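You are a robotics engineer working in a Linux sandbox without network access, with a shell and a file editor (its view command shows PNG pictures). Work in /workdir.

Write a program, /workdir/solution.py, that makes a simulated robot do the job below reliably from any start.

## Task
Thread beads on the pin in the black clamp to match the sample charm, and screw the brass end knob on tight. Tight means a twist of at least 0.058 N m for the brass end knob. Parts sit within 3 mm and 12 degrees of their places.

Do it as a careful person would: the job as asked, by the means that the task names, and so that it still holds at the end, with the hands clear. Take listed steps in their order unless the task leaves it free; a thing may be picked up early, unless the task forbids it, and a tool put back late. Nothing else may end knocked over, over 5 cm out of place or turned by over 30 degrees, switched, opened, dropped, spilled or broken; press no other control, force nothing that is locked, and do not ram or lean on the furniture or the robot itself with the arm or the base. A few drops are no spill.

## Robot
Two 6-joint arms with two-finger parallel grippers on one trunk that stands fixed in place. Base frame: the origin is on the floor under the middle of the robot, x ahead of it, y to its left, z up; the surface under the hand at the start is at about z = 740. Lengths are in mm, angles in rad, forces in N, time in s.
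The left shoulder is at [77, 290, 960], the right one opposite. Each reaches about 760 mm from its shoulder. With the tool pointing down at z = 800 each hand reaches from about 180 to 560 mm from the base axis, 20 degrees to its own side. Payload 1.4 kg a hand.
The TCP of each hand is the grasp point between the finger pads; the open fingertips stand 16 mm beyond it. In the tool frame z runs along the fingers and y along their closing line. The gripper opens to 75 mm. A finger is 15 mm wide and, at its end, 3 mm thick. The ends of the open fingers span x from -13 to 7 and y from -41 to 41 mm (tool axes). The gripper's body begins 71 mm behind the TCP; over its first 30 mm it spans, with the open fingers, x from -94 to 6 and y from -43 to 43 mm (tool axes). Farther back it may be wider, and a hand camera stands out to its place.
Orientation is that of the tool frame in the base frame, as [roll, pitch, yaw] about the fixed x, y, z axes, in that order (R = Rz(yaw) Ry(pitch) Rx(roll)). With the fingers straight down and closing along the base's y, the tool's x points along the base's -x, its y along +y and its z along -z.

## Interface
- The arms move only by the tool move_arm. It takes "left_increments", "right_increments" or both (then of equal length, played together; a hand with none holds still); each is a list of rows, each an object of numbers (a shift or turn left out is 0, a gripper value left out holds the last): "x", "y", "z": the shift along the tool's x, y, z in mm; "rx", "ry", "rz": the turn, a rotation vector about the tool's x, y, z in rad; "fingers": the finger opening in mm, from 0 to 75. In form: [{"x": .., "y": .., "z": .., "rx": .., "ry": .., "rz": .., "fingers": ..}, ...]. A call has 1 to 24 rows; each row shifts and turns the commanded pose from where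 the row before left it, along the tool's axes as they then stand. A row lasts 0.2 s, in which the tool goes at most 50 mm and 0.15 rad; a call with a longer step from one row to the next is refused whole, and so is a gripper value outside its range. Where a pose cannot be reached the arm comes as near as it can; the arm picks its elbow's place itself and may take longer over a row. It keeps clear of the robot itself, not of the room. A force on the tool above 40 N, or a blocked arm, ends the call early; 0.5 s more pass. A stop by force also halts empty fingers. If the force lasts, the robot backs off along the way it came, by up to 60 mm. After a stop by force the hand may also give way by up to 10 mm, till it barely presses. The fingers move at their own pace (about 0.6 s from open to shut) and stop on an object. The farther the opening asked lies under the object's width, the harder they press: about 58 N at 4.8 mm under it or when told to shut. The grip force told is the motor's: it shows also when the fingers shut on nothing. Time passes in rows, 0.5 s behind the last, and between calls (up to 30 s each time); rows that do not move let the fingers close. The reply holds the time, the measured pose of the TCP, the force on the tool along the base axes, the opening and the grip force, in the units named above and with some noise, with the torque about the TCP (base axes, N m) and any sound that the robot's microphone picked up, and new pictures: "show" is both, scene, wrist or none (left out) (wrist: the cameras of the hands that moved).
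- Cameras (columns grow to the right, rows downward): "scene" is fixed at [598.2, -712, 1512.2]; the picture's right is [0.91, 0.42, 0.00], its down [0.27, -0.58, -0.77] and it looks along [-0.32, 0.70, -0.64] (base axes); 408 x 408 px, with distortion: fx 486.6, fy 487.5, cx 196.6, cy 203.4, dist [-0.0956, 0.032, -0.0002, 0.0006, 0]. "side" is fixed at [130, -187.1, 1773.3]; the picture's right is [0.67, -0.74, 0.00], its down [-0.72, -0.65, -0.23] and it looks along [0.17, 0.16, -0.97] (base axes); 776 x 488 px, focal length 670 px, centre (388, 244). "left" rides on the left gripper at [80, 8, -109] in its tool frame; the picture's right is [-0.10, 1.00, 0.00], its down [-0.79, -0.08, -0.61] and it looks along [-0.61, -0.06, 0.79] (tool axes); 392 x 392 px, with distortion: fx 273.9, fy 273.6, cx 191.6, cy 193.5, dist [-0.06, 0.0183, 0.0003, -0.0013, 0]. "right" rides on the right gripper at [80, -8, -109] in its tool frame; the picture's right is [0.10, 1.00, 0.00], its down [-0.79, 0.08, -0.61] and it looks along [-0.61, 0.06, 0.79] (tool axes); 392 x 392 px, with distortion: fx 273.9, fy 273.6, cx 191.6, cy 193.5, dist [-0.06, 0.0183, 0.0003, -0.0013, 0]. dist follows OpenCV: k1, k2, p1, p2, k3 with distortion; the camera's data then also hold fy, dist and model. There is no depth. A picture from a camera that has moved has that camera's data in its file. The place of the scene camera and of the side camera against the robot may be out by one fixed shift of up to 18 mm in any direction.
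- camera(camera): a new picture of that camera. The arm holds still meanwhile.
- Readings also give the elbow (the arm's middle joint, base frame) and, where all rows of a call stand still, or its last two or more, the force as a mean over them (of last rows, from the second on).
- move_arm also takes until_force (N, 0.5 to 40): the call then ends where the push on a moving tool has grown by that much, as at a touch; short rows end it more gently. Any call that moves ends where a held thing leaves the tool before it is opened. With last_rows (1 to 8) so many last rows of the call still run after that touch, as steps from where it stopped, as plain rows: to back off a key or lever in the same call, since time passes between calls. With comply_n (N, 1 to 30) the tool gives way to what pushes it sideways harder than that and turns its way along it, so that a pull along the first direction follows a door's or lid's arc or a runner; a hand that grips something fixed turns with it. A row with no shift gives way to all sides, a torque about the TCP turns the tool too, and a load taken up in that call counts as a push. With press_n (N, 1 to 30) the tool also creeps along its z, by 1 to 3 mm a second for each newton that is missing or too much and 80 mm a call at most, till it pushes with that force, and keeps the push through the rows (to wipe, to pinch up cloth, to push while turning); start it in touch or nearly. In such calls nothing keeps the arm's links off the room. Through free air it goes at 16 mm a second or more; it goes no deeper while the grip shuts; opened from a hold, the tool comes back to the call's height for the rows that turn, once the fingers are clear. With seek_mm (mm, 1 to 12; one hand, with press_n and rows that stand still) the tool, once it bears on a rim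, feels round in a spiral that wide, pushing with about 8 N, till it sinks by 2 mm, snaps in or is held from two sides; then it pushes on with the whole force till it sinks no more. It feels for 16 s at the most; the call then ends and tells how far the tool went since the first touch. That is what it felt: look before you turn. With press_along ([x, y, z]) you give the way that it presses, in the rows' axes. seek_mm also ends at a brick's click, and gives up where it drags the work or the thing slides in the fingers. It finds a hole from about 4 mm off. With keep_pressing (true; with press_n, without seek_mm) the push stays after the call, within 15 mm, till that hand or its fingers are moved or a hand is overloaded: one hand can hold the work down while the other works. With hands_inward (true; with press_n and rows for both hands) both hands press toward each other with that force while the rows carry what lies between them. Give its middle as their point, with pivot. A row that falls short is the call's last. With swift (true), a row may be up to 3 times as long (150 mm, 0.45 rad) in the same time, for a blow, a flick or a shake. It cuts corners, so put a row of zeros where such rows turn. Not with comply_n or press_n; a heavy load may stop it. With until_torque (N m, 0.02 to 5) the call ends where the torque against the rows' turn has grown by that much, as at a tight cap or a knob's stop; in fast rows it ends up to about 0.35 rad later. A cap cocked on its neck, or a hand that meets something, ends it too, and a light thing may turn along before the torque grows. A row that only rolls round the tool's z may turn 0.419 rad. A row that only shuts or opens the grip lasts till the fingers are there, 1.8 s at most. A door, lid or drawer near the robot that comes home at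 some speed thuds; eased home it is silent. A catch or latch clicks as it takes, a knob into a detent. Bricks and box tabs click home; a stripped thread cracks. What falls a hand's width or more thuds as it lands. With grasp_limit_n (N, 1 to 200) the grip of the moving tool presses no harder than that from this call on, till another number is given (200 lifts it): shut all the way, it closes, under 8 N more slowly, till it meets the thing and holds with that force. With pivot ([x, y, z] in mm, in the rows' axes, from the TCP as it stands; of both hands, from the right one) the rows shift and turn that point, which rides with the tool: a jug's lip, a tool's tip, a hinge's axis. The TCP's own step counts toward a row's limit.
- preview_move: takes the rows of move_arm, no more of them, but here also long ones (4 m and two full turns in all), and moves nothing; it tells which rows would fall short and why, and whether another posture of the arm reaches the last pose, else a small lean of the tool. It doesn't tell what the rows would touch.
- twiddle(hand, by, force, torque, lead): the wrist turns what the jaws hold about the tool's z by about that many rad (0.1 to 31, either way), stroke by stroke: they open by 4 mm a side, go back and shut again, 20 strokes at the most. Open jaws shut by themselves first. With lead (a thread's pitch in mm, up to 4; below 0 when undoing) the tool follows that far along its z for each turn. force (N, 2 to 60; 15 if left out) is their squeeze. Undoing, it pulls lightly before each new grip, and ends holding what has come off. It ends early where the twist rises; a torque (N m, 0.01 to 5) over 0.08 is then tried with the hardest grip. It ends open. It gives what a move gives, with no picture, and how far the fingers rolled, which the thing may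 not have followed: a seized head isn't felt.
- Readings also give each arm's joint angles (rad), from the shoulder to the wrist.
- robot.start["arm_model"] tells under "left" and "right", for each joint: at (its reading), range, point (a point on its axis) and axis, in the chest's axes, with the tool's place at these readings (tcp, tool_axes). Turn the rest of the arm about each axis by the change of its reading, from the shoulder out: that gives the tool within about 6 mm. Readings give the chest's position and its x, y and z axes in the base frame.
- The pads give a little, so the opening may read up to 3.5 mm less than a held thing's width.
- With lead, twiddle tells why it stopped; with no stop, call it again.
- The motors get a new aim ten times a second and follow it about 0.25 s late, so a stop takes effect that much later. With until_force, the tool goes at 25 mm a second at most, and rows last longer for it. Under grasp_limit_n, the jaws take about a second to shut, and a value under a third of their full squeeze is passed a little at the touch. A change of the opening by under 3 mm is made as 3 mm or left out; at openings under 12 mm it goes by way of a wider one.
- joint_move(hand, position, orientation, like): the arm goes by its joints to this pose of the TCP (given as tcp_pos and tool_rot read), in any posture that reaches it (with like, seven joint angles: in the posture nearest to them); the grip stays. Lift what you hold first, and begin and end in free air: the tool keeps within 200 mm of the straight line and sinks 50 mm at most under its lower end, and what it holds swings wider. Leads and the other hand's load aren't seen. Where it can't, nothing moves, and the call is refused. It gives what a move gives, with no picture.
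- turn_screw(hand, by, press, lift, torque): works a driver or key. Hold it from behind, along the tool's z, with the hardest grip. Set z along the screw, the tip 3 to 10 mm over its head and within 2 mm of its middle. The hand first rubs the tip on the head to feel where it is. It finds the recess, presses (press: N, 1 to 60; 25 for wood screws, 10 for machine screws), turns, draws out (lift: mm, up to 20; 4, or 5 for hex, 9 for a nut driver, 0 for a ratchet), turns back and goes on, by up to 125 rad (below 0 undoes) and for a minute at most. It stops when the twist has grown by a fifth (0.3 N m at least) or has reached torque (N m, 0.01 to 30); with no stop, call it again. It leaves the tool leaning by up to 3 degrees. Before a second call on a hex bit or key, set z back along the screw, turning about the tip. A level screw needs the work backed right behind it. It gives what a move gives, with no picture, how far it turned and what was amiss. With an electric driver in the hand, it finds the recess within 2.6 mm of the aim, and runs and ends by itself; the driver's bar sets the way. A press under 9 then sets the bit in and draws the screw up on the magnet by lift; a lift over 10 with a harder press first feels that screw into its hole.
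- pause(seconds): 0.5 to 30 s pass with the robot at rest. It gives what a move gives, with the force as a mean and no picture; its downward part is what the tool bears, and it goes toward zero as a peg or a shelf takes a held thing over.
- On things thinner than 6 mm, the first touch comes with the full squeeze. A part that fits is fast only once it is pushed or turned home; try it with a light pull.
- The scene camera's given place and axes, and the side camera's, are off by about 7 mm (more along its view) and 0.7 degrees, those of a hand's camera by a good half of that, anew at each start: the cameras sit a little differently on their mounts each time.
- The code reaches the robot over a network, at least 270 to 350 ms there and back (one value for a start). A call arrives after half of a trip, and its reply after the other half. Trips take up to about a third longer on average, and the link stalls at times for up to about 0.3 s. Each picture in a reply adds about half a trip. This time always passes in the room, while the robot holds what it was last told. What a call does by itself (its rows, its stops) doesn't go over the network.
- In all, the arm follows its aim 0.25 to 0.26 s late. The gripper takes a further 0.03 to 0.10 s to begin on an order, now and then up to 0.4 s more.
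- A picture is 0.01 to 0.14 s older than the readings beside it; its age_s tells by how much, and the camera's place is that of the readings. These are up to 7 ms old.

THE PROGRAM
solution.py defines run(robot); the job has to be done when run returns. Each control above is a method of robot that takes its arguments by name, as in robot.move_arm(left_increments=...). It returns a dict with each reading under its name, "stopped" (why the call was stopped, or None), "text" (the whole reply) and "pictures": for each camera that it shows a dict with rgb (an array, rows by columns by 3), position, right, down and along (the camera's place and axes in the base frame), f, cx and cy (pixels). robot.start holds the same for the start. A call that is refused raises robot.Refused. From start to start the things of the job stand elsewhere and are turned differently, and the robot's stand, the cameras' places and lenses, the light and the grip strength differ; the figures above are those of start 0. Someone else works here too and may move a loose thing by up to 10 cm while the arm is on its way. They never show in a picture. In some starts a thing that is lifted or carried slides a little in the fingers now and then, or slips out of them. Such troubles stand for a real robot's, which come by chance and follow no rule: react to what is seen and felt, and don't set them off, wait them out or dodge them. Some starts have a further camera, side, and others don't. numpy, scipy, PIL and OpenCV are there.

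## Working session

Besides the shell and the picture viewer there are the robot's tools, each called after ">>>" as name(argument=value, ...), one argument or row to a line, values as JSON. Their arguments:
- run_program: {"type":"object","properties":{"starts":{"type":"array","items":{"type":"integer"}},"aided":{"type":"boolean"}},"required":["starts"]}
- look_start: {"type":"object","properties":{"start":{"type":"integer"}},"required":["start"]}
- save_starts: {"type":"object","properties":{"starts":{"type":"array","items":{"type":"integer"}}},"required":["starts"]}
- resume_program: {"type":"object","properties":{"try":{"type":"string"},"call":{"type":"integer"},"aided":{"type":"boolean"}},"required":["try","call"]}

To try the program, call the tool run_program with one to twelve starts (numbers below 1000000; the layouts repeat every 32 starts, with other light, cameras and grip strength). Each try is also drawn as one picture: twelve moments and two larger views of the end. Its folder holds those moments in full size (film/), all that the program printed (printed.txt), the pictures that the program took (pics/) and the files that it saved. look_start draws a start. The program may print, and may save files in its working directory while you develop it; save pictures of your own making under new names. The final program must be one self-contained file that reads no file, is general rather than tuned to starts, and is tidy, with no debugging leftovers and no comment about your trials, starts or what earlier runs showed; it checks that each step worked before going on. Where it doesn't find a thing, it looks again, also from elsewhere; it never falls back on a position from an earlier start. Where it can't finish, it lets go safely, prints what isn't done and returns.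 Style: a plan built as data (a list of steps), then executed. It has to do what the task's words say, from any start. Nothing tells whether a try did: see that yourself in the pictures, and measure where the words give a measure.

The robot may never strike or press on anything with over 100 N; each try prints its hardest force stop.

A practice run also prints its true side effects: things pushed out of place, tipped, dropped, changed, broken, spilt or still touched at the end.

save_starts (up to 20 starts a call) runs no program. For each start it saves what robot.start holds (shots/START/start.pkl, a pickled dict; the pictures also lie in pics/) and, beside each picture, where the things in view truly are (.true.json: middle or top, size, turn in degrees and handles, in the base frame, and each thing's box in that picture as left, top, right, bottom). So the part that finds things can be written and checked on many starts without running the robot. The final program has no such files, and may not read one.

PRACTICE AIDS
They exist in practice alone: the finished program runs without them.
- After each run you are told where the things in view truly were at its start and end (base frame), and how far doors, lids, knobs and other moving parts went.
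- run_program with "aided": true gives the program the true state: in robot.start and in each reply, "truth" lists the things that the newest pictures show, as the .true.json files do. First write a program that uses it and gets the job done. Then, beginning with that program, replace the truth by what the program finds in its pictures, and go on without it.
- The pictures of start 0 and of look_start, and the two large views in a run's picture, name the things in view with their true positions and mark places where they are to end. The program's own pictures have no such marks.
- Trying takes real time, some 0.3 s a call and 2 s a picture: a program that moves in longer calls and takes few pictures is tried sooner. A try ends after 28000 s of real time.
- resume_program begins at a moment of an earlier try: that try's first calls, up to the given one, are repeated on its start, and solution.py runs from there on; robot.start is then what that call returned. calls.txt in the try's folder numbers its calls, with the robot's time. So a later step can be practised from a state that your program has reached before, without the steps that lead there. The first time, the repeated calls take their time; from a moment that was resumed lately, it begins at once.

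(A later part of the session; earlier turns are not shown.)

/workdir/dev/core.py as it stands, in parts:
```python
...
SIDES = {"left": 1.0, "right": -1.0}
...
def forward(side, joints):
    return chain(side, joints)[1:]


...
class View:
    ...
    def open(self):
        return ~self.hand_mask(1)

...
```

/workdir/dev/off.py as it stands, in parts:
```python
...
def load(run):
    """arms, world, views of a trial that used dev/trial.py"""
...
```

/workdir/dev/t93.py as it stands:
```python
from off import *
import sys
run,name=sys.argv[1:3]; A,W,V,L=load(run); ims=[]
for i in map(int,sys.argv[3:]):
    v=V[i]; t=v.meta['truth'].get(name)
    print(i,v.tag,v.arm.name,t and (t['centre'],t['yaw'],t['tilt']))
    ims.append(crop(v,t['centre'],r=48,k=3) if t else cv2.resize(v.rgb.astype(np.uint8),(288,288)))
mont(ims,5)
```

View /workdir/dev/m.png

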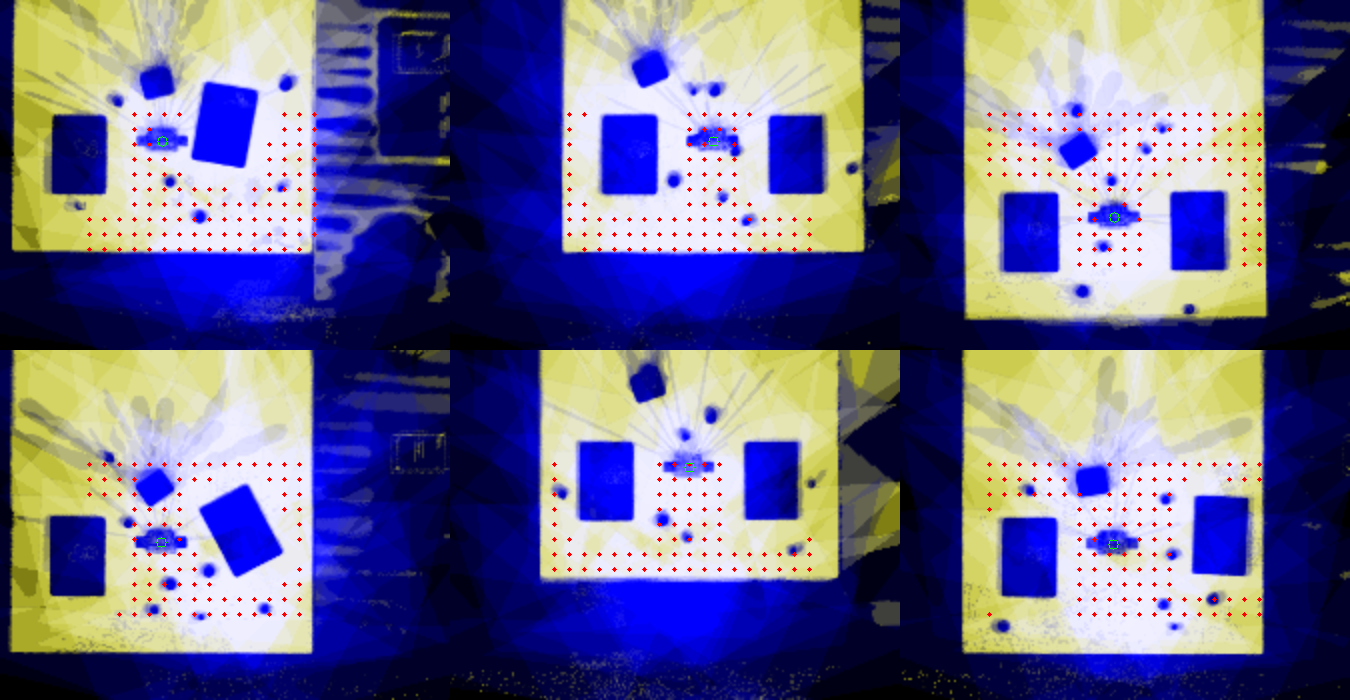

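```bash
cd /workdir/dev; cat > t95.py <<'EOF'
import core as C, numpy as np, pickle, glob, collections
np.set_printoptions(precision=1,suppress=True,linewidth=220)
R=collections.defaultdict(list)
for f in sorted(glob.glob('/workdir/runs/024*/log.pkl')):
    L=pickle.load(open(f,'rb')); seq=[]
    for s in L['sent']+[None]:
        d=s and np.abs(s['command']-s['before'])
        if s and d[1]>1e-3 and np.delete(d,1).max()<2e-3: seq.append(s); continue
        if seq:
            side=C.SIDES[seq[0]['arm']]; j0=seq[0]['before']; out=[]
            for q in seq:
                j=j0.copy(); j[1]=q['after'][1]; p=C.forward(side,q['after'])[0]
                out.append((p[2]-C.forward(side,j)[0][2], C.forward(side,j0)[0][2]-p[2], np.degrees(q['command']-q['after'])[1]))
            if np.degrees(seq[0]['command']-seq[0]['before'])[1]>1.3: R[seq[0]['tag'].split()[0]].append(np.array(out))
        seq=[]
for k,v in R.items():
    print(k,len(v))
    if k=='pick': v=v[::3]
    if k=='set_on_pin': v=v[::3]
    for o in v[:26]: print('  lost',o[:,0],'sunk',o[:,1],'lead',o[:,2])
EOF
timeout 300 python t95.py | tr -s ' ' | sed 's/\[ /[/g'
```

```text
pick 63
 lost [0.7 0.8 0.9] sunk [7.3 7.5 7.8] lead [1.5 2. 2.4]
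 lost [-0.6 -0.4 -0.2] sunk [4.6 5.3 4.4] lead [1.8 2.4 -1.2]
 lost [0.1 -0.1 -0.1] sunk [5.9 6.6 6.7] lead [1.6 2.3 2.7]
 lost [-0.2 0.1] sunk [5.9 6. ] lead [1.8 2.4]
 lost [-0.3 -0.2 0.4 0.7] sunk [8. 8.4 8.6 8.7] lead [1.3 1.8 2.2 2.6]
 lost [0.6 0.7] sunk [2.7 2.8] lead [2.1 2.7]
 lost [-0.2 0.9] sunk [4.2 4.7] lead [1.8 2.4]
 lost [-0.2 -0.2 -0.5 -0.2 0. ] sunk [7.7 8.1 8.5 8.7 6.1] lead [1.5 1.9 2.3 2.6 -1. ]
 lost [-0.5 -0.5 -0.4 -0.5] sunk [6. 8.4 8.6 8.8] lead [1.7 2. 2.3 2.6]
 lost [-0. 0.4 0.2] sunk [6.7 7.1 7.4] lead [1.6 2.1 2.6]
 lost [-0.6 -0.5] sunk [3.3 3.5] lead [2.2 2.7]
 lost [-0.1 -0.4 0.2 0.2 0.3] sunk [7.3 8.6 8.8 8.8 8.9] lead [1.5 1.8 2. 2.2 2.4]
 lost [0.4 1. ] sunk [4.9 4.9] lead [1.1 2.5]
 lost [-0.3 0.2] sunk [5.2 5.4] lead [1.8 2.5]
 lost [0.2 -0.3 -0.3 -0.9] sunk [6.4 7. 7.4 7.5] lead [1.5 1.9 2.3 2.7]
 lost [-0.4 -0.5 -0.5] sunk [8. 8.3 8.5] lead [1.6 2. 2.4]
 lost [-0.1 0.1 0.1] sunk [6.5 6.9 6.9] lead [1.6 2.3 2.7]
 lost [-0.3 -0.8] sunk [2.3 4.9] lead [1.9 2.5]
 lost [-0.1 -0.2] sunk [5.7 6.5] lead [1.9 2.6]
 lost [0.1 2. ] sunk [3.2 3.2] lead [2.2 2.4]
 lost [-1.1 -0. -0.3] sunk [1.6 6.1 6.4] lead [2. 2.2 2.6]
put_down 17
 lost [-0.4 0.5] sunk [4.2 4.4] lead [2. 2.5]
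 lost [-0.1 0.4] sunk [5.1 5.6] lead [1.6 2.5]
 lost [0.2 0.8] sunk [5.6 6.1] lead [1.5 2.4]
 lost [-0.7 -0.6] sunk [5.4 5.7] lead [1.8 2.6]
 lost [0.3 1.4 3.3 5.9 8.7] sunk [4.9 5.3 5.6 5.8 6. ] lead [1.6 2.4 2.2 2.1 2. ]
 lost [0.5 1. 1.2] sunk [6.5 7.1 7.4] lead [1.6 2.1 2.5]
 lost [0.1 0.8] sunk [5.5 5.6] lead [1.5 2.5]
 lost [0.5 0.5] sunk [2.7 2.8] lead [2. 2.7]
 lost [0.2 1.4 2.6] sunk [3.6 3.8 3.8] lead [1.8 2.4 2.4]
 lost [-0.2 0.2] sunk [3.2 3.4] lead [2. 2.6]
 lost [0.1 3.4 7.2 11.1 13.8] sunk [3.7 3.5 3.1 2.9 5.9] lead [1.8 1.9 1.9 1.8 1.3]
 lost [0.3 0.5 1.5 1.9] sunk [2.2 8.4 9.3 9.4] lead [0.8 1.4 1.9 2.6]
 lost [-0.5] sunk [1.5] lead [2.6]
 lost [-0.2 0.1] sunk [4.6 5. ] lead [2. 2.6]
 lost [-0. 1.4 4.6 6.9 9.2] sunk [3.9 4.4 4.3 4.6 4.7] lead [1.8 2.3 2. 2.1 2.2]
 lost [-0. 0.8] sunk [3.6 3.9] lead [2. 2.5]
 lost [0.4 1. ] sunk [2.3 2.6] lead [2.3 2.6]
set_on_pin 60
 lost [1.9 1.3 2. ] sunk [10.1 17.5 19.3] lead [0.8 1.2 1.1]
 lost [1.6 1.9 1.9] sunk [8.8 17.7 19.4] lead [1.1 1.3 1.3]
 lost [0.8 1.2] sunk [8.4 18.3] lead [1.3 1.1]
 lost [-0.3] sunk [0.4] lead [1.4]
 lost [-0.7 -0.7] sunk [9.5 18.3] lead [1.5 1.5]
 lost [-0.4 -1. 0.3] sunk [9.8 19.6 22.6] lead [1.5 1.6 1.3]
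 lost [-0.4 0.2 -0.3] sunk [9.5 10.6 13.3] lead [1.6 1.9 1.9]
 lost [0.5 0.6 0.3] sunk [11.5 18.5 19.4] lead [1. 1.2 1.4]
 lost [-0.2 0.1] sunk [10.4 19.7] lead [1.2 1.2]
 lost [0.7 1. 0.3] sunk [13.2 13.9 21.6] lead [0.8 1.6 1.5]
 lost [0.4 -0.2] sunk [10.7 20.2] lead [1.1 1.1]
 lost [-0.3 -0.8] sunk [8.1 8.5] lead [1.8 2.7]
 lost [-0.7 1.2] sunk [9.8 10. ] lead [1.6 2.5]
 lost [0.1 -0.4 -0.4] sunk [9.6 17.7 18.9] lead [1.4 1.7 1.8]
 lost [-0.5 -0.1 -0.4] sunk [12.9 17.5 22.2] lead [1. 1.3 1.1]
 lost [-0.4 -0.2] sunk [11.8 21.2] lead [1.1 0.9]
 lost [-0.9 -1.2] sunk [11.5 19.4] lead [1.2 1.4]
 lost [-1.6 -1.1] sunk [7.8 8.5] lead [1.8 2.5]
 lost [-1.1 -1. ] sunk [5.7 6.7] lead [2.1 2.5]
 lost [-0.4 1.5 1.7] sunk [7.1 7.9 12.1] lead [1.8 2.3 2.1]
surround 2
 lost [0.4] sunk [3.1] lead [1.2]
 lost [-0.3] sunk [0.2] lead [1.5]
```

```bash
cd /workdir; for f in runs/02[0-4]*/say.txt; do grep -A1 '^== pick' $f | grep '^ sight' ; done | sed 's/[][]/ /g' | awk '{printf "%.1f\n", sqrt($2*$2+$3*$3+$4*$4)}' | sort -n | tail -22 | paste -sd' '; for f in runs/02[0-4]*/say.txt; do grep -A1 '^== pick' $f | grep '^ sight' ; done | wc -l; grep -h -c 'at False' runs/024*/say.txt | paste -sd' '; grep -h -E 'NUDGED' runs/024*/say.txt | awk '{printf "%s/%s ",$2,$4}'; echo; grep -h -E '^ DOWN' runs/024*/say.txt | awk '{printf "%s ",$2}'; echo; grep -B12 -A3 'TROUBLE' runs/024_start87/say.txt | cut -c1-160 | tr -s ' '
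```

```text
2.8 3.0 3.1 3.2 3.3 3.3 3.3 3.6 4.3 4.3 4.6 5.5 6.1 8.6 9.0 9.2 10.2 10.3 10.9 11.0 16.0 16.5
193
9 0 2 8 0 4 5 6
3.3/0.7 3.3/0.9 3.6/0.5 2.7/0.5 2.7/0.9 3.5/0.1 5.1/1.9 4.1/1.1 3.9/0.1 4.2/2.3 2.9/1.1 3.9/0.7 3.9/1.2 3.3/0.7 3.2/0.4 3.6/-1.8 3.9/1.0 1.3/0.1 5.4/2.0 4.1/1.4 4.1/1.4 2.3/-1.3 3.1/0.8 4.6/1.5 3.0/-0.1 3.5/1.2 2.3/0.4 3.1/0.3 2.5/0.8 2.5/0.4 3.7/0.3 4.8/1.4 2.1/0.6 3.3/0.3 2.7/0.8 5.0/1.5 
11.0 10.8 10.6 11.1 12.2 11.0 3.1 0.1 11.3 9.9 9.9 12.3 11.0 12.3 4.3 12.2 10.9 9.9 7.8 10.0 10.8 3.3 13.0 12.3 13.8 9.8 11.4 13.0 3.1 -1.3 -2.4 -1.0 -0.8 0.3 1.5 11.3 10.0 11.3 10.0 10.7 13.1 3.6 10.4 12.3 11.8 11.8 9.9 13.3 -2.0 -1.0 -1.0 1.4 -2.0 -1.1 3.6 3.3 3.2 
identify left red round [427.85 105.62 748.71] tilt 41 fault 0.08 [1.59 0.89 1.63]
identify left red round [427.36 105.56 748.76] tilt 40 fault 0.11 [1.72 1.16 1.48 1.96 1.4 1.19 1.78]
== thread red round t=153 pic=40
== inspect red t=153 pic=40
identify left red round [427.49 105.32 748.89] tilt 39 fault 0.08 [1.12 0.74 1.42]
identify left red round [427.13 105.47 748.84] tilt 40 fault 0.11 [1.03 1.03 1.44 1.67 1.22 1.1 1.72]
== pick red round left [354.29 48. ] open 35 cost 4.9 t=188 pic=47 [427.13 105.47 748.84] ('red round bead', [430.0, 107.0, 750.0], 140.0, 41)
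 sight [-0.13 0.11 -0.05] fill 0.81 fault 0.17
 sight [-0.28 -0.59 -0.09] fill 0.78 fault 0.23
 sight [-0.64 0.26 -0.41] fill 0.72 fault 0.31
 touch 4.8 [ 1.32 -2.09 2.4 ] [-5.94, 1.26, 10.75]
 sight [-4.03 -0.36 -5.38] fill 0.65 fault 0.31
TROUBLE thread the red round bead the fingers bear on something
== recover t=215 pic=51
== thread red round t=229 pic=51
 threaded? [np.float32(1.0), np.float32(1.0)] [array([0. , 0. , 0. , 0.2 , 0.23], dtype=float32), array([0. , 0. , 0. , 0.28, 0.2 ], dtype=float32)]
```

```bash
cd /workdir; awk '/== seat_knob/{f=1} f{print}' runs/024_start88/say.txt | grep -E '^==|DOWN|SUNK|LIFT|TROUBLE|knob on|SOUND|^ true|berth' | cut -c1-140 | tr -s ' ' | head -75
```

```text
== seat_knob t=1262 pic=185
== inspect gold t=1262 pic=185
== pick gold knob right [30. 20.] open 31 cost 0.6 t=1293 pic=192 [475.16 -49.69 748.21] ('brass end knob', [479.0, -46.0, 748.0], -90.0, 0)
== set_on_pin t=1348 pic=198
 DOWN -2.0 [-3.47, -3.81, 3.91]
 SUNK [-12.02 -2.16 -4.23]
 LIFT 5.2 rise -0.1
 DOWN -1.0 [-1.48, -2.15, 3.97]
 SUNK [ 3.45 0.22 -1.55]
 LIFT 6.5 rise -0.1
 DOWN -1.0 [-2.61, -2.87, 3.66]
 SUNK [ 0.84 2.11 -1.67]
 LIFT 5.4 rise 0.0
 DOWN 1.4 [-1.36, -2.05, 4.05]
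 SUNK [-0.94 1.9 -0.08]
 LIFT 6.5 rise -0.1
 DOWN -2.0 [-1.5, -2.29, 4.03]
 SUNK [-2.18 -0.35 -1.22]
 LIFT 5.1 rise 0.7
 DOWN -1.1 [-2.3, -2.94, 4.28]
 SUNK [2.42 0.19 1.72]
 LIFT 4.7 rise 0.6
 DOWN 3.6 [-3.91, -3.77, 3.52]
 SUNK [-1.11 -1.11 1.06]
 LIFT 6.3 rise -0.1
 DOWN 3.3 [-1.21, -1.82, 3.64]
 SUNK [ 2.29 -0.1 2.76]
 knob on pin? (np.float64(0.6726020895269851), np.float64(0.6777664402880766))
== surround gold t=1893 pic=302
 true ([366.0, 15.0, 904.0], -36.0, 39) None
 true ([365.0, 15.0, 904.0], -36.0, 39) 0.0
 true ([359.0, 22.0, 904.0], -165.0, 48) 129.0
TROUBLE screw the end knob on tight the knob is not on the pin
== recover t=1997 pic=312
== seat_knob t=2011 pic=312
 knob on pin? (np.float64(-2.16268826737592e-06), np.float64(0.016492481844694568))
== inspect gold t=2085 pic=330
== pick gold knob right [376.74 48. ] open 31 cost 3.5 t=2106 pic=337 [673.36 -15.67 746.05] ('brass end knob', [677.0, -11.0, 749.0], 172
== put_down t=2204 pic=346
 berth [ 360. -270.] [-24.29 -28. ] tilt 95
== inspect gold t=2227 pic=347
== pick gold knob left [300.02 44. ] open 31 cost 1.9 t=2252 pic=354 [ 362.17 -270.35 749.43] ('brass end knob', [366.0, -266.0, 748.0], 
== put_down t=2304 pic=360
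 berth [450. 270.] [ 55.6 -32. ] tilt 16
== inspect gold t=2337 pic=361
== pick gold knob left [-5. 16.] open 31 cost 0.5 t=2365 pic=368 [455.2 272.57 747.02] ('brass end knob', [456.0, 275.0, 748.0], 104.0, 0)
== set_on_pin t=2422 pic=375
 DOWN 3.2 [-1.47, 1.45, 3.85]
 SUNK [ 1.73 -2.04 3.37]
 knob on pin? (np.float64(0.5871378792966765), np.float64(0.6058551093504162))
== surround gold t=2545 pic=391
 true ([364.0, 20.0, 904.0], 38.0, 0) 157.0
 true ([364.0, 20.0, 904.0], 38.0, 0) 0.0
 true ([365.0, 20.0, 904.0], -112.0, 0) 150.0
 true ([365.0, 20.0, 904.0], 98.0, 0) 150.0
 true ([365.0, 20.0, 904.0], -52.0, 0) 150.0
 true ([365.0, 20.0, 903.0], 158.0, 0) 150.0
 true ([365.0, 20.0, 903.0], 8.0, 0) 150.0
 true ([365.0, 20.0, 903.0], -142.0, 0) 150.0
 true ([365.0, 20.0, 903.0], 69.0, 0) 149.0
 true ([365.0, 20.0, 903.0], -81.0, 0) 150.0
 true ([365.0, 20.0, 902.0], 129.0, 0) 150.0
 true ([365.0, 20.0, 902.0], -21.0, 0) 150.0
 true ([365.0, 20.0, 902.0], -172.0, 0) 151.0
 true ([365.0, 20.0, 902.0], 40.0, 0) 148.0
 true ([365.0, 20.0, 901.0], -109.0, 0) 149.0
 true ([365.0, 20.0, 901.0], 100.0, 0) 151.0
 true ([365.0, 20.0, 901.0], -43.0, 0) 143.0
 true ([365.0, 20.0, 901.0], -76.0, 0) 33.0
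 true ([365.0, 20.0, 901.0], -92.0, 0) 16.0
== check_charm t=3020 pic=431
== clear_hands t=3032 pic=435
```

```bash
cd /workdir; for f in runs/02[0-4]*/say.txt; do grep -A1 '^== pick' $f | tr -s ' ' | paste -sd' ' | sed 's/== pick/\n/g' | awk -v f=$f '/sight/{s=$0; sub(/.*sight/,"",s); gsub(/[][]/," ",s); split(s,a," "); if (sqrt(a[1]^2+a[2]^2)>5) print substr(f,6,11), $0}'; done | cut -c1-230; cd dev; timeout 200 python t93.py 024_start88 'brass end knob' 196 197 198 199 200 201 202 203 204 205 206 207 220 221 260 261 290 291 296 297 | cut -c1-100 | paste - - 
```

```text
020_start0/  cream round right [ 0. -16.] open 35 cost 1.0 t=956 pic=160 [ 179.38 -130.59 749.88] ('cream round bead', [180.0, -127.0, 749.0], 121.0, 0)  sight [ 2.39 -10.68 0.12] fill 0.13 fault 0.29 -- 
020_start0/  cream round right [ 0. -20.] open 35 cost 0.9 t=1061 pic=173 [ 175.97 -146.11 750.43] ('cream round bead', [177.0, -142.0, 749.0], 108.0, 0)  sight [ 0.2 10.24 0.19] fill 0.17 fault 0.30 -- 
020_start1/  red round right [20. 32.] open 35 cost 0.3 t=126 pic=33 [ 575.67 -127.09 749.66] ('red round bead', [573.0, -132.0, 749.0], 62.0, 0)  sight [-4.8 -2.39 -1.11] fill 0.79 fault 0.07 -- 
023_start49  teal barrel right [10. 40.] open 29 cost 0.0 t=638 pic=94 [ 527.05 -274.61 750.13] ('teal barrel bead', [527.0, -277.0, 751.0], 59.0, 0)  sight [-7.44 7.98 -1.18] fill 0.61 fault 0.23 -- 
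023_start56  cream round left [ -5. -12.] open 35 cost 3.9 t=1625 pic=287 [181.01 96.97 751.33] ('cream round bead', [183.0, 98.0, 749.0], -171.0, 0)  sight [ 2.6 -8.2 0.28] fill 0.11 fault 0.30 -- 
023_start56  cream round left [ 20. -20.] open 35 cost 5.2 t=1675 pic=294 [180.33 96.64 748.56] ('cream round bead', [183.0, 98.0, 749.0], -171.0, 0)  sight [ 5.5 -7.11 0.23] fill 0.17 fault 0.36 -- 
023_start56  cream round left [-10. -12.] open 35 cost 7.7 t=1876 pic=319 [180.15 95.66 749.22] ('cream round bead', [184.0, 97.0, 749.0], -172.0, 0)  sight [ -1.47 -10.22 0.22] fill 0.12 fault 0.31
024_start53  cream round left [-70. 20.] open 35 cost 0.2 t=1188 pic=169 [287.12 -79.84 749.43] ('cream round bead', [292.0, -83.0, 749.0], -56.0, 0)  sight [ 2.49 8.78 -1. ] fill 0.54 fault 0.36 -- 
024_start64  teal barrel right [25. 20.] open 29 cost 0.0 t=702 pic=120 [ 500.95 -111.83 751.79] ('teal barrel bead', [500.0, -112.0, 751.0], -62.0, 0)  sight [-15.22 4.9 -1.27] fill 0.47 fault 0.21 -- 
024_start82  red round right [50. 28.] open 35 cost 0.3 t=188 pic=43 [432.45 -1.95 752.28] ('red round bead', [432.0, -3.0, 749.0], 39.0, 0)  sight [-16.45 0.85 -1.36] fill 0.40 fault 0.10 -- 
024_start88  gold knob left [300.02 44. ] open 31 cost 1.9 t=2252 pic=354 [ 362.17 -270.35 749.43] ('brass end knob', [366.0, -266.0, 748.0], 22.0, 95)  sight [-1.53 5.68 -1.57] fill 0.76 fault 0.12 -- 
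196 pick right ([479.0, -46.0, 748.0], -90.0, 0)	197 pick right ([475.0, -47.0, 776.0], -91.0, 1)
198 set_on_pin    right ([366.0, 25.0, 927.0], -52.0, 0)	199 set_on_pin    left ([366.0, 25.0, 927.0], -52.0, 0)
200 set_on_pin    right ([366.0, 25.0, 912.0], -52.0, 1)	201 set_on_pin    left ([366.0, 25.0, 912.0], -52.0, 1)
202 set_on_pin    right ([365.0, 20.0, 911.0], -48.0, 3)	203 set_on_pin    left ([365.0, 20.0, 911.0], -48.0, 3)
204 set_on_pin    right ([364.0, 17.0, 911.0], -45.0, 4)	205 set_on_pin    left ([364.0, 17.0, 911.0], -45.0, 4)
206 set_on_pin    right ([365.0, 16.0, 911.0], -44.0, 4)	207 set_on_pin    left ([365.0, 16.0, 911.0], -44.0, 4)
220 set_on_pin    right ([364.0, 21.0, 916.0], -38.0, 25)	221 set_on_pin    left ([364.0, 21.0, 916.0], -38.0, 25)
260 set_on_pin    right ([365.0, 19.0, 908.0], -42.0, 24)	261 set_on_pin    left ([364.0, 19.0, 905.0], -42.0, 24)
290 set_on_pin    right ([364.0, 22.0, 926.0], -38.0, 26)	291 set_on_pin    left ([364.0, 22.0, 926.0], -38.0, 26)
296 set_on_pin    right ([365.0, 19.0, 915.0], -39.0, 25)	297 set_on_pin    left ([365.0, 19.0, 915.0], -39.0, 25)
```

View /workdir/dev/m.png

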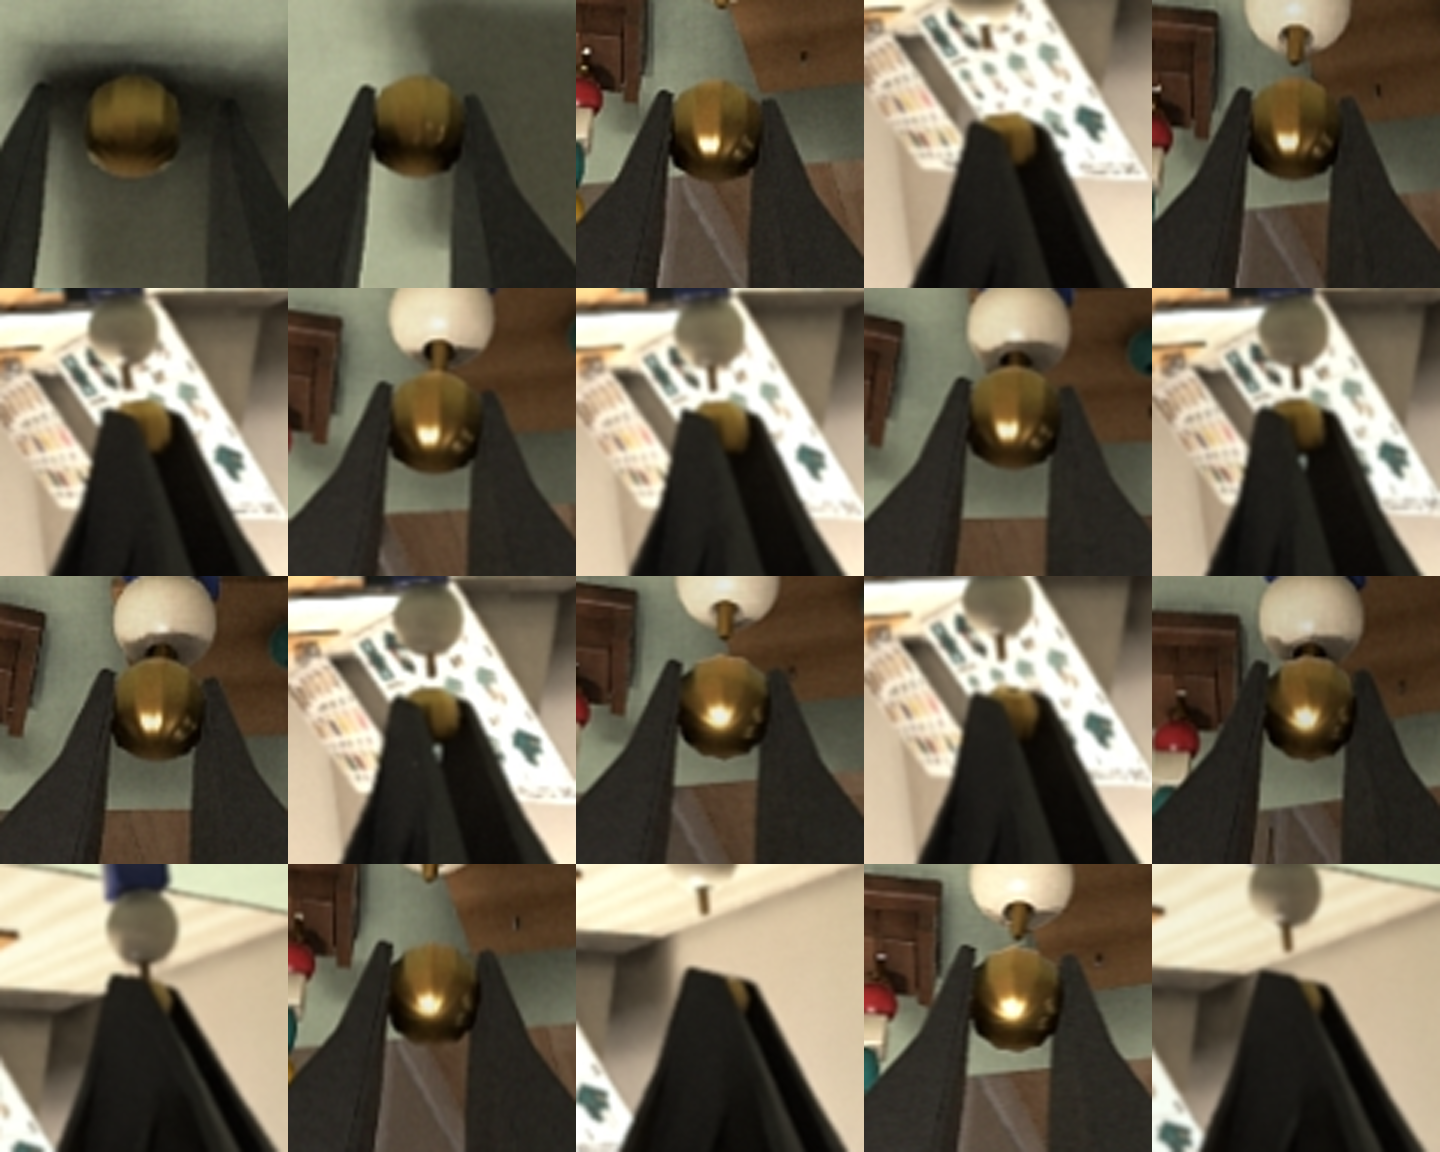

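```bash
cd /workdir; awk '/== set_on_pin t=1348/{f=1} /== set_on_pin  t=1348/{f=1} f{print; n++} n>46{exit}' runs/024_start88/say.txt | grep -v hold | cut -c1-140 | tr -s ' ' | sed 's/\[ /[/g' | paste - - - | cut -c1-250; cat dev/t78.py | head -40
```

```text
from t67 import *
C.say=lambda *a:None
C.lean_across=lambda *a:0.0
ALL=[]
for run in sys.argv[1:]:
    A,W,V,L=load(run); top=C.COLLAR; seen=set()
    pin=np.array([t['charm pin']['centre'] for t in (v.meta['truth'] for v in V[:40]) if 'charm pin' in t][0])
    for first,rows in sets(run):
        if not rows: continue
        arm=V[first].arm; place,axes=arm.pose(V[first].joints); mid=place+axes@rows[0][0]
        t=min(V[first].meta['truth'].values(),key=lambda t:np.linalg.norm(t['centre']-mid)); name=t['name']
        shape={'round':C.ROUND,'cube':C.CUBE,'barrel':C.BARREL,'end':C.KNOB}[name.split()[1]]; col={'yellow':'gold','brass':'gold'}.get(name.split()[0],name.split()[0])
        if name not in seen: W.stack_top=top; top+=shape.below+shape.above; seen.add(name)
        yaw=np.arctan2(-axes[0,1],axes[1,1]); part=C.Part(col,np.zeros(3),shape=shape,axes=C.turn(2,yaw))
        g=C.Grip(arm,part,yaw,np.arccos(-axes[2,2]),rows[0][0],25,0); arm.opening=shape.width-1; arm.reply={arm.name+'_width':shape.width}
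        lu=C.Lineup(W,g,yaw); E=[]; prev=0
        for k,(h,miss,f) in enumerate(rows[:14]):
            own,side=V[first+2*k],V[first+2*k+1]; arm.joints=own.joints; arm.play=np.zeros(6); arm.look=lambda:own; side.arm.look=lambda:side
            if miss[2]<5: prev=0; continue
            if prev==0: lu.tip=lu.watched_tip=np.r_[W.pin,900]
            lu.measure(None if prev==0 else 0); prev=1
            if miss[2]>13: continue
            T={**side.meta['truth'],**own.meta['truth']}[name]
            e=(np.r_[pin[:2],900]-T['centre'])-(lu.tip-arm.point(g.held)); E.append(e@C.turn(2,yaw))
        if E:
            E=np.array(E); print(run[4:],'%-18s'%name,arm.name[0],'n',len(E),E.mean(0).round(1)); ALL.append(np.r_[arm.side,shape is C.KNOB,E.mean(0)])
ALL=np.array(ALL)
for s in (1,-1):
    for k in (0,1): m=(ALL[:,0]==s)&(ALL[:,1]==k); print(s,k,m.sum(),np.median(ALL[m,2:],0),ALL[m,2:].std(0))
```

```bash
cd /workdir; awk '/== set_on_pin.*t=1348/{f=1} f{print; n++} n>64{exit}' runs/024_start88/say.txt | grep -v hold | cut -c1-140 | tr -s ' ' | sed 's/\[ /[/g' | paste -sd' ' | sed 's/ pin right/\nR/g' | cut -c1-260
```

```text
== set_on_pin t=1348 pic=198 
R [-0.97 -1.98 -2.26] clarity 1.35  pin left [-8.68 -2.19 -7.81] clarity 0.99  measure far -3.88 high 0.12 score 0.15 tip [364.87 18.66 894.9 ] miss [1.4 -0.81 25.33] 
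R [-0.24 -0.13 -0.21] clarity 1.16  pin left [-0.25 -0.05 -0.27] clarity 1.09  measure far 4.36 high -0.13 score 0.18 tip [363.4 14.55 895.03] miss [-3.91 -0.99 9.64] 
R [0.35 2.72 3. ] clarity 0.45  pin left [-0.86 -0.17 -0.97] clarity 1.09  measure far 3.66 high -0.01 score 0.24 tip [362.24 11.06 895.04] miss [-3.65 -0.85 9.08] 
R [0.05 1.7 1.79] clarity 0.29  pin left [-0.31 0.08 -1.56] clarity 0.75  measure far 0.66 high -0.03 score 0.23 tip [362.11 10.41 895.07] miss [-0.76 -0.89 8.09] 
R [-0.29 2.27 2.33] clarity 0.28  pin left [-0.2 0.09 -1.34] clarity 0.71  measure far 1.25 high -0.37 score 0.23 tip [361.89 9.18 895.44] miss [-1.58 -1.26 8.09] 
R [1.3 1.79 2.15] clarity 0.41  pin left [0.13 0.18 -1.15] clarity 0.73  measure far 9.19 high 1.46 score 0.27 tip [360.9 -0. 893.98] miss [-9.01 -3.03 9.64]  DOWN -2.0 [-3.47, -3.81, 3.91] 
R [-2.98 -1.35 -4.8 ] clarity 0.35  pin left [0.14 -0.11 -1.76] clarity 1.13  measure far 0.93 high 2.09 score 0.65 tip [358.09 -0.42 891.89] miss [-11.44 -2.43 4.23]  SUNK [-12.02 -2.16 -4.23]  LIFT 5.2 rise -0.1 
R [-1.99 -2.11 -2.71] clarity 1.40  pin left [-0. 0.22 -2.44] clarity 1.25  measure far 1.28 high -1.26 score 0.73 tip [362.74 15.01 899.45] miss [-1.75 -1.35 20.11] 
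R [-0.63 0.39 0.24] clarity 1.29  pin left [-0.02 -0.02 0.18] clarity 1.22  measure far -1.69 high 0.61 score 0.63 tip [362.46 16.82 898.83] miss [3.12 -0.41 11.61] 
R [-0.34 -1.42 -1.6 ] clarity 1.25  pin left [-0.02 -0.02 0.08] clarity 1.22  measure far 0.70 high 0.09 score 0.70 tip [362.32 16.13 898.74] miss [0.5 -1.26 9.36] 
R [-0.03 0.21 0.21] clarity 1.24  pin left [-0. -0. 0.03] clarity 1.19  measure far -0.33 high -0.18 score 0.69 tip [362.33 16.47 898.92] miss [0.9 -0.78 9.26] 
R [0.09 0.31 0.36] clarity 1.15  pin left [0.14 0.05 0.07] clarity 1.19  measure far -0.33 high -0.33 score 0.71 tip [362.42 16.78 899.25] miss [0.93 -0.73 9.08] 
R [-0.23 0.07 0.01] clarity 1.23  pin left [-0.02 -0.02 0.15] clarity 1.19  measure far -0.45 high 0.14 score 0.68 tip [362.3 17.28 899.11] miss [1.28 -0.1 8.95]  DOWN -1.0 [-1.48, -2.15, 3.97] 
R [-0.74 -1.48 -4.8 ] clarity 0.91  pin left [1.33 0.56 -3.38] clarity 0.89  measure far -2.61 high 0.51 score 0.69 tip [362.56 19.9 898.6 ] miss [3.65 0.13 1.55]  SUNK [3.45 0.22 -1.55]  LIFT 6.5 rise -0.1 
R [-1.47 -2.07 -2.58] clarity 1.35
```

```bash
cd /workdir; cat > dev/t96.py <<'EOF'
import sys,re,glob,numpy as np,collections
def nums(s): return np.array([float(x) for x in re.findall(r'-?\d+\.?\d*',s)])
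R=collections.defaultdict(list)
for f in sorted(glob.glob('/workdir/runs/02[3-9]*/say.txt')+glob.glob('/workdir/runs/03*/say.txt')):
    name=None; sc=[]
    for l in open(f):
        if l.startswith('== pick'): name=' '.join(l.split()[2:4])
        if l.startswith('== set_on_pin'): sc=[]
        if l.startswith(' measure'):
            m=nums(l.split('miss')[1])
            if m[2]>5: sc.append((nums(l)[2],np.hypot(*m[:2])))
        if l.startswith((' DOWN',' SUNK True',' SUNK False')) and sc:
            d=nums(l)[0]; ok=d>(2 if 'knob' in name else 6.5); R[name].append((sc[-1][0],sc[0][0],ok,len(sc),sc[-1][1])); sc=[]
for k,v in R.items():
    print(k,' '.join('%d%s'%(a*100,'' if ok else 'x')+('(%d)'%(b*100) if b<a-0.15 else '') for a,b,ok,n,m in sorted(v)))
print('not converged',[(k,round(m,1),ok) for k,v in R.items() for a,b,ok,n,m in v if n>=6])
EOF
python dev/t96.py
```

```text
red round 21x 47 57x 59x 60x 61x 62x 65 69 70 73x 75 76 78 78 79 79 80 81 82 82 83 83
cream cube 48 52 56 56 60 63 64 65 65 67 69 70 70 71
teal barrel 61 68 70 70 72 73 73 74 76 77 77 78 79 79
gold round 75 77 78 80 80 81 81 81 82 83 83 83 84
blue cube 17x 36 38x 57 62 69 72 76 77 78 78 79 79 81 82 82 83
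cream round 48x 59 60x 61x 63x 64 64x 66 66 67 69 70 70 71 71 72 73
gold knob 27x 45x 46 57 64x 65x 68x 69x 74 76 77 77 78 78x 79 79 79 80 81
not converged [('red round', np.float64(0.5), np.True_), ('red round', np.float64(2.2), np.True_), ('red round', np.float64(1.4), np.True_), ('red round', np.float64(2.3), np.True_), ('red round', np.float64(0.5), np.True_), ('red round', np.float64(2.8), np.False_), ('red round', np.float64(1.9), np.False_), ('red round', np.float64(0.4), np.True_), ('cream cube', np.float64(0.3), np.True_), ('cream cube', np.float64(0.9), np.True_), ('cream cube', np.float64(1.9), np.True_), ('cream cube', np.float64(4.2), np.True_), ('cream cube', np.float64(0.5), np.True_), ('teal barrel', np.float64(0.4), np.True_), ('teal barrel', np.float64(2.1), np.True_), ('teal barrel', np.float64(0.4), np.True_), ('teal barrel', np.float64(1.7), np.True_), ('gold round', np.float64(1.0), np.True_), ('gold round', np.float64(1.0), np.True_), ('gold round', np.float64(0.3), np.True_), ('gold round', np.float64(0.6), np.True_), ('gold round', np.float64(1.0), np.True_), ('blue cube', np.float64(1.1), np.True_), ('blue cube', np.float64(1.4), np.True_), ('blue cube', np.float64(1.5), np.True_), ('blue cube', np.float64(0.5), np.True_), ('blue cube', np.float64(0.9), np.False_), ('blue cube', np.float64(0.8), np.True_), ('cream round', np.float64(0.5), np.True_), ('cream round', np.float64(1.0), np.True_), ('cream round', np.float64(1.1), np.True_), ('cream round', np.float64(1.8), np.True_), ('cream round', np.float64(0.9), np.True_), ('cream round', np.float64(1.8), np.True_), ('gold knob', np.float64(0.6), np.True_), ('gold knob', np.float64(0.6), np.False_), ('gold knob', np.float64(0.3), np.True_), ('gold knob', np.float64(0.9), np.True_), ('gold knob',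 np.float64(0.2), np.True_), ('gold knob', np.float64(0.5), np.True_), ('gold knob', np.float64(0.7), np.True_), ('gold knob', np.float64(1.1), np.True_), ('gold knob', np.float64(9.5), np.False_), ('gold knob', np.float64(1.3), np.False_), ('gold knob', np.float64(0.8), np.False_), ('gold knob', np.float64(0.3), np.False_), ('gold knob', np.float64(1.2), np.True_)]
```

```bash
cd /workdir; for f in runs/02[34]*/say.txt; do grep -B1 '^ width' $f | grep '^ at' | sed 's/[][]/ /g' | awk -v f=${f:5:11} '{if ($3^2>4||$4^2>0.5||$5^2>4) print f,$0}'; done | tr -s ' '; grep -h '^ touch' runs/024*/say.txt | awk '{printf "%s ",$2}'; echo; grep -h '^ width' runs/02[34]*/say.txt | awk '{print $2}' | sort -n | uniq -c | awk '{printf "%s:%s ",$2,$1}'
```

```text
023_start58 at False 0.23 -1.67 1.19 
024_start63 at False -4.54 -2.69 -4.08 
024_start82 at False -3.45 -1.72 -2.66 
024_start88 at True -0.89 -0.96 -0.3 
-0.2 0.1 2.0 0.4 -1.7 1.3 1.1 1.2 2.2 0.4 -0.1 -0.7 -0.8 -2.9 1.3 1.5 -0.3 1.0 3.0 -2.2 2.6 0.1 -1.6 0.9 -0.3 -3.3 1.6 0.3 1.6 -1.0 -0.8 -0.3 0.1 1.4 1.3 -0.4 -0.1 1.7 0.9 4.8 -0.4 2.0 1.1 -1.7 -0.5 0.9 -0.5 0.7 -0.3 0.6 2.2 -2.7 -0.3 1.7 -1.0 3.5 -0.1 -1.0 -0.9 -0.5 -0.7 
0.0:5 13.3:1 13.7:1 14.0:3 14.1:1 14.2:3 14.3:2 14.4:3 15.2:3 15.3:2 15.4:5 15.5:16 15.6:5 15.7:1 15.8:1 15.9:1 16.0:5 16.1:1 16.2:1 16.3:1 17.6:1 18.3:1 18.8:1 19.0:2 19.1:10 19.2:6 19.3:2 19.4:1 19.7:2 19.8:5 19.9:1 20.0:2 20.1:1 20.2:6 20.3:6 20.4:3 20.5:5 20.6:1 23.7:1 
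```

```bash
cd /workdir; grep -B17 -A3 'at False \[-4.54' runs/024_start63/say.txt | cut -c1-190 | tr -s ' '; grep -h -B1 -A1 -E '^ width (0.0|13.3|13.7|17.6|18.3|23.7)' runs/02[34]*/say.txt | cut -c1-100 | tr -s ' ' | paste -sd' ' | sed 's/ -- /\n/g'
```

```text
identify left gold round [394.46 131.99 746.37] tilt 72 fault 0.08 [0.58 0.48 1.14 0.8 0.22 0.74 1.45]
== thread red round t=159 pic=40
== inspect red t=159 pic=40
identify left red round [269.74 215.23 748.74] tilt 0 fault 0.09 [0.17 0.53 0.4 ]
== pick red round right [80. 28.] open 35 cost 0.3 t=174 pic=43 [269.74 215.23 748.74] ('red round bead', [271.0, 215.0, 749.0], 64.0, 0)
 sight [-3.21 2.88 0.45] fill 0.80 fault 0.07
 sight [-0.57 1.56 0.26] fill 0.81 fault 0.08
 sight [-0.09 -0.18 -0.04] fill 0.80 fault 0.07
 touch 2.6 [-0.17 -1.05 0.52] [-2.61, -6.63, 5.38]
 sight [ 1.6 -3.7 -1.37] fill 0.80 fault 0.08
 sight [0.42 0.06 0.2 ] fill 0.80 fault 0.09
 at False [-2.26 -0.64 -1.28]
 sight [-0.84 -0.41 -0.5 ] fill 0.83 fault 0.07
 at False [-5.2 -1.71 -2.92]
 sight [-1.24 -1.16 -1.57] fill 0.81 fault 0.07
 at False [-4.14 -2.11 -3.87]
 sight [-0.04 0.07 0.4 ] fill 0.83 fault 0.05
 at False [-4.54 -2.69 -4.08]
 width 18.3 16.9
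 hold [ 8.02 0. 12.01] [0.44 0.19 0.24] fault 0.05 0.05
== set_on_pin t=291 pic=52
 at True [0.45 0.55 1.55]  width 0.0 9.4 TROUBLE screw the end knob on tight the fingers did not close on the gold part as they should
 at True [-0.31 0.23 0.41]  width 0.0 0.2 TROUBLE screw the end knob on tight the fingers did not close on the gold part as they should
 at False [0.61 0.48 1.93]  width 0.0 16.1 TROUBLE screw the end knob on tight the fingers did not close on the gold part as they should
 at True [-0.18 -0.36 0.34]  width 0.0 12.1 TROUBLE screw the end knob on tight the fingers did not close on the gold part as they should
 at True [-0.38 -0.25 0.7 ]  width 0.0 11.2 TROUBLE screw the end knob on tight the fingers did not close on the gold part as they should
 at True [ 0.21 -0.01 -0.28]  width 23.7 16.0 TROUBLE thread the red round bead the fingers did not close on the red part as they should
 at False [ 0.23 -1.67 1.19]  width 13.7 16.4  hold [ 1.17 -0. 8.51] [ 0. -0.04 0. ] fault 0.17 0.17
 at True [-0.45 -0.33 0.99]  width 13.3 15.6  hold [ 1.93 -0. 8.42] [ 0.31 -0.28 0.18] fault 0.09 0.10
 at False [-4.54 -2.69 -4.08]  width 18.3 16.9  hold [ 8.02 0. 12.01] [0.44 0.19 0.24] fault 0.05 0.05
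 at False [-1.19 -0.04 0.76]  width 17.6 19.1  hold [2.46 0. 9.63] [-0.16 0.31 -0.12] fault 0.09 0.09
```

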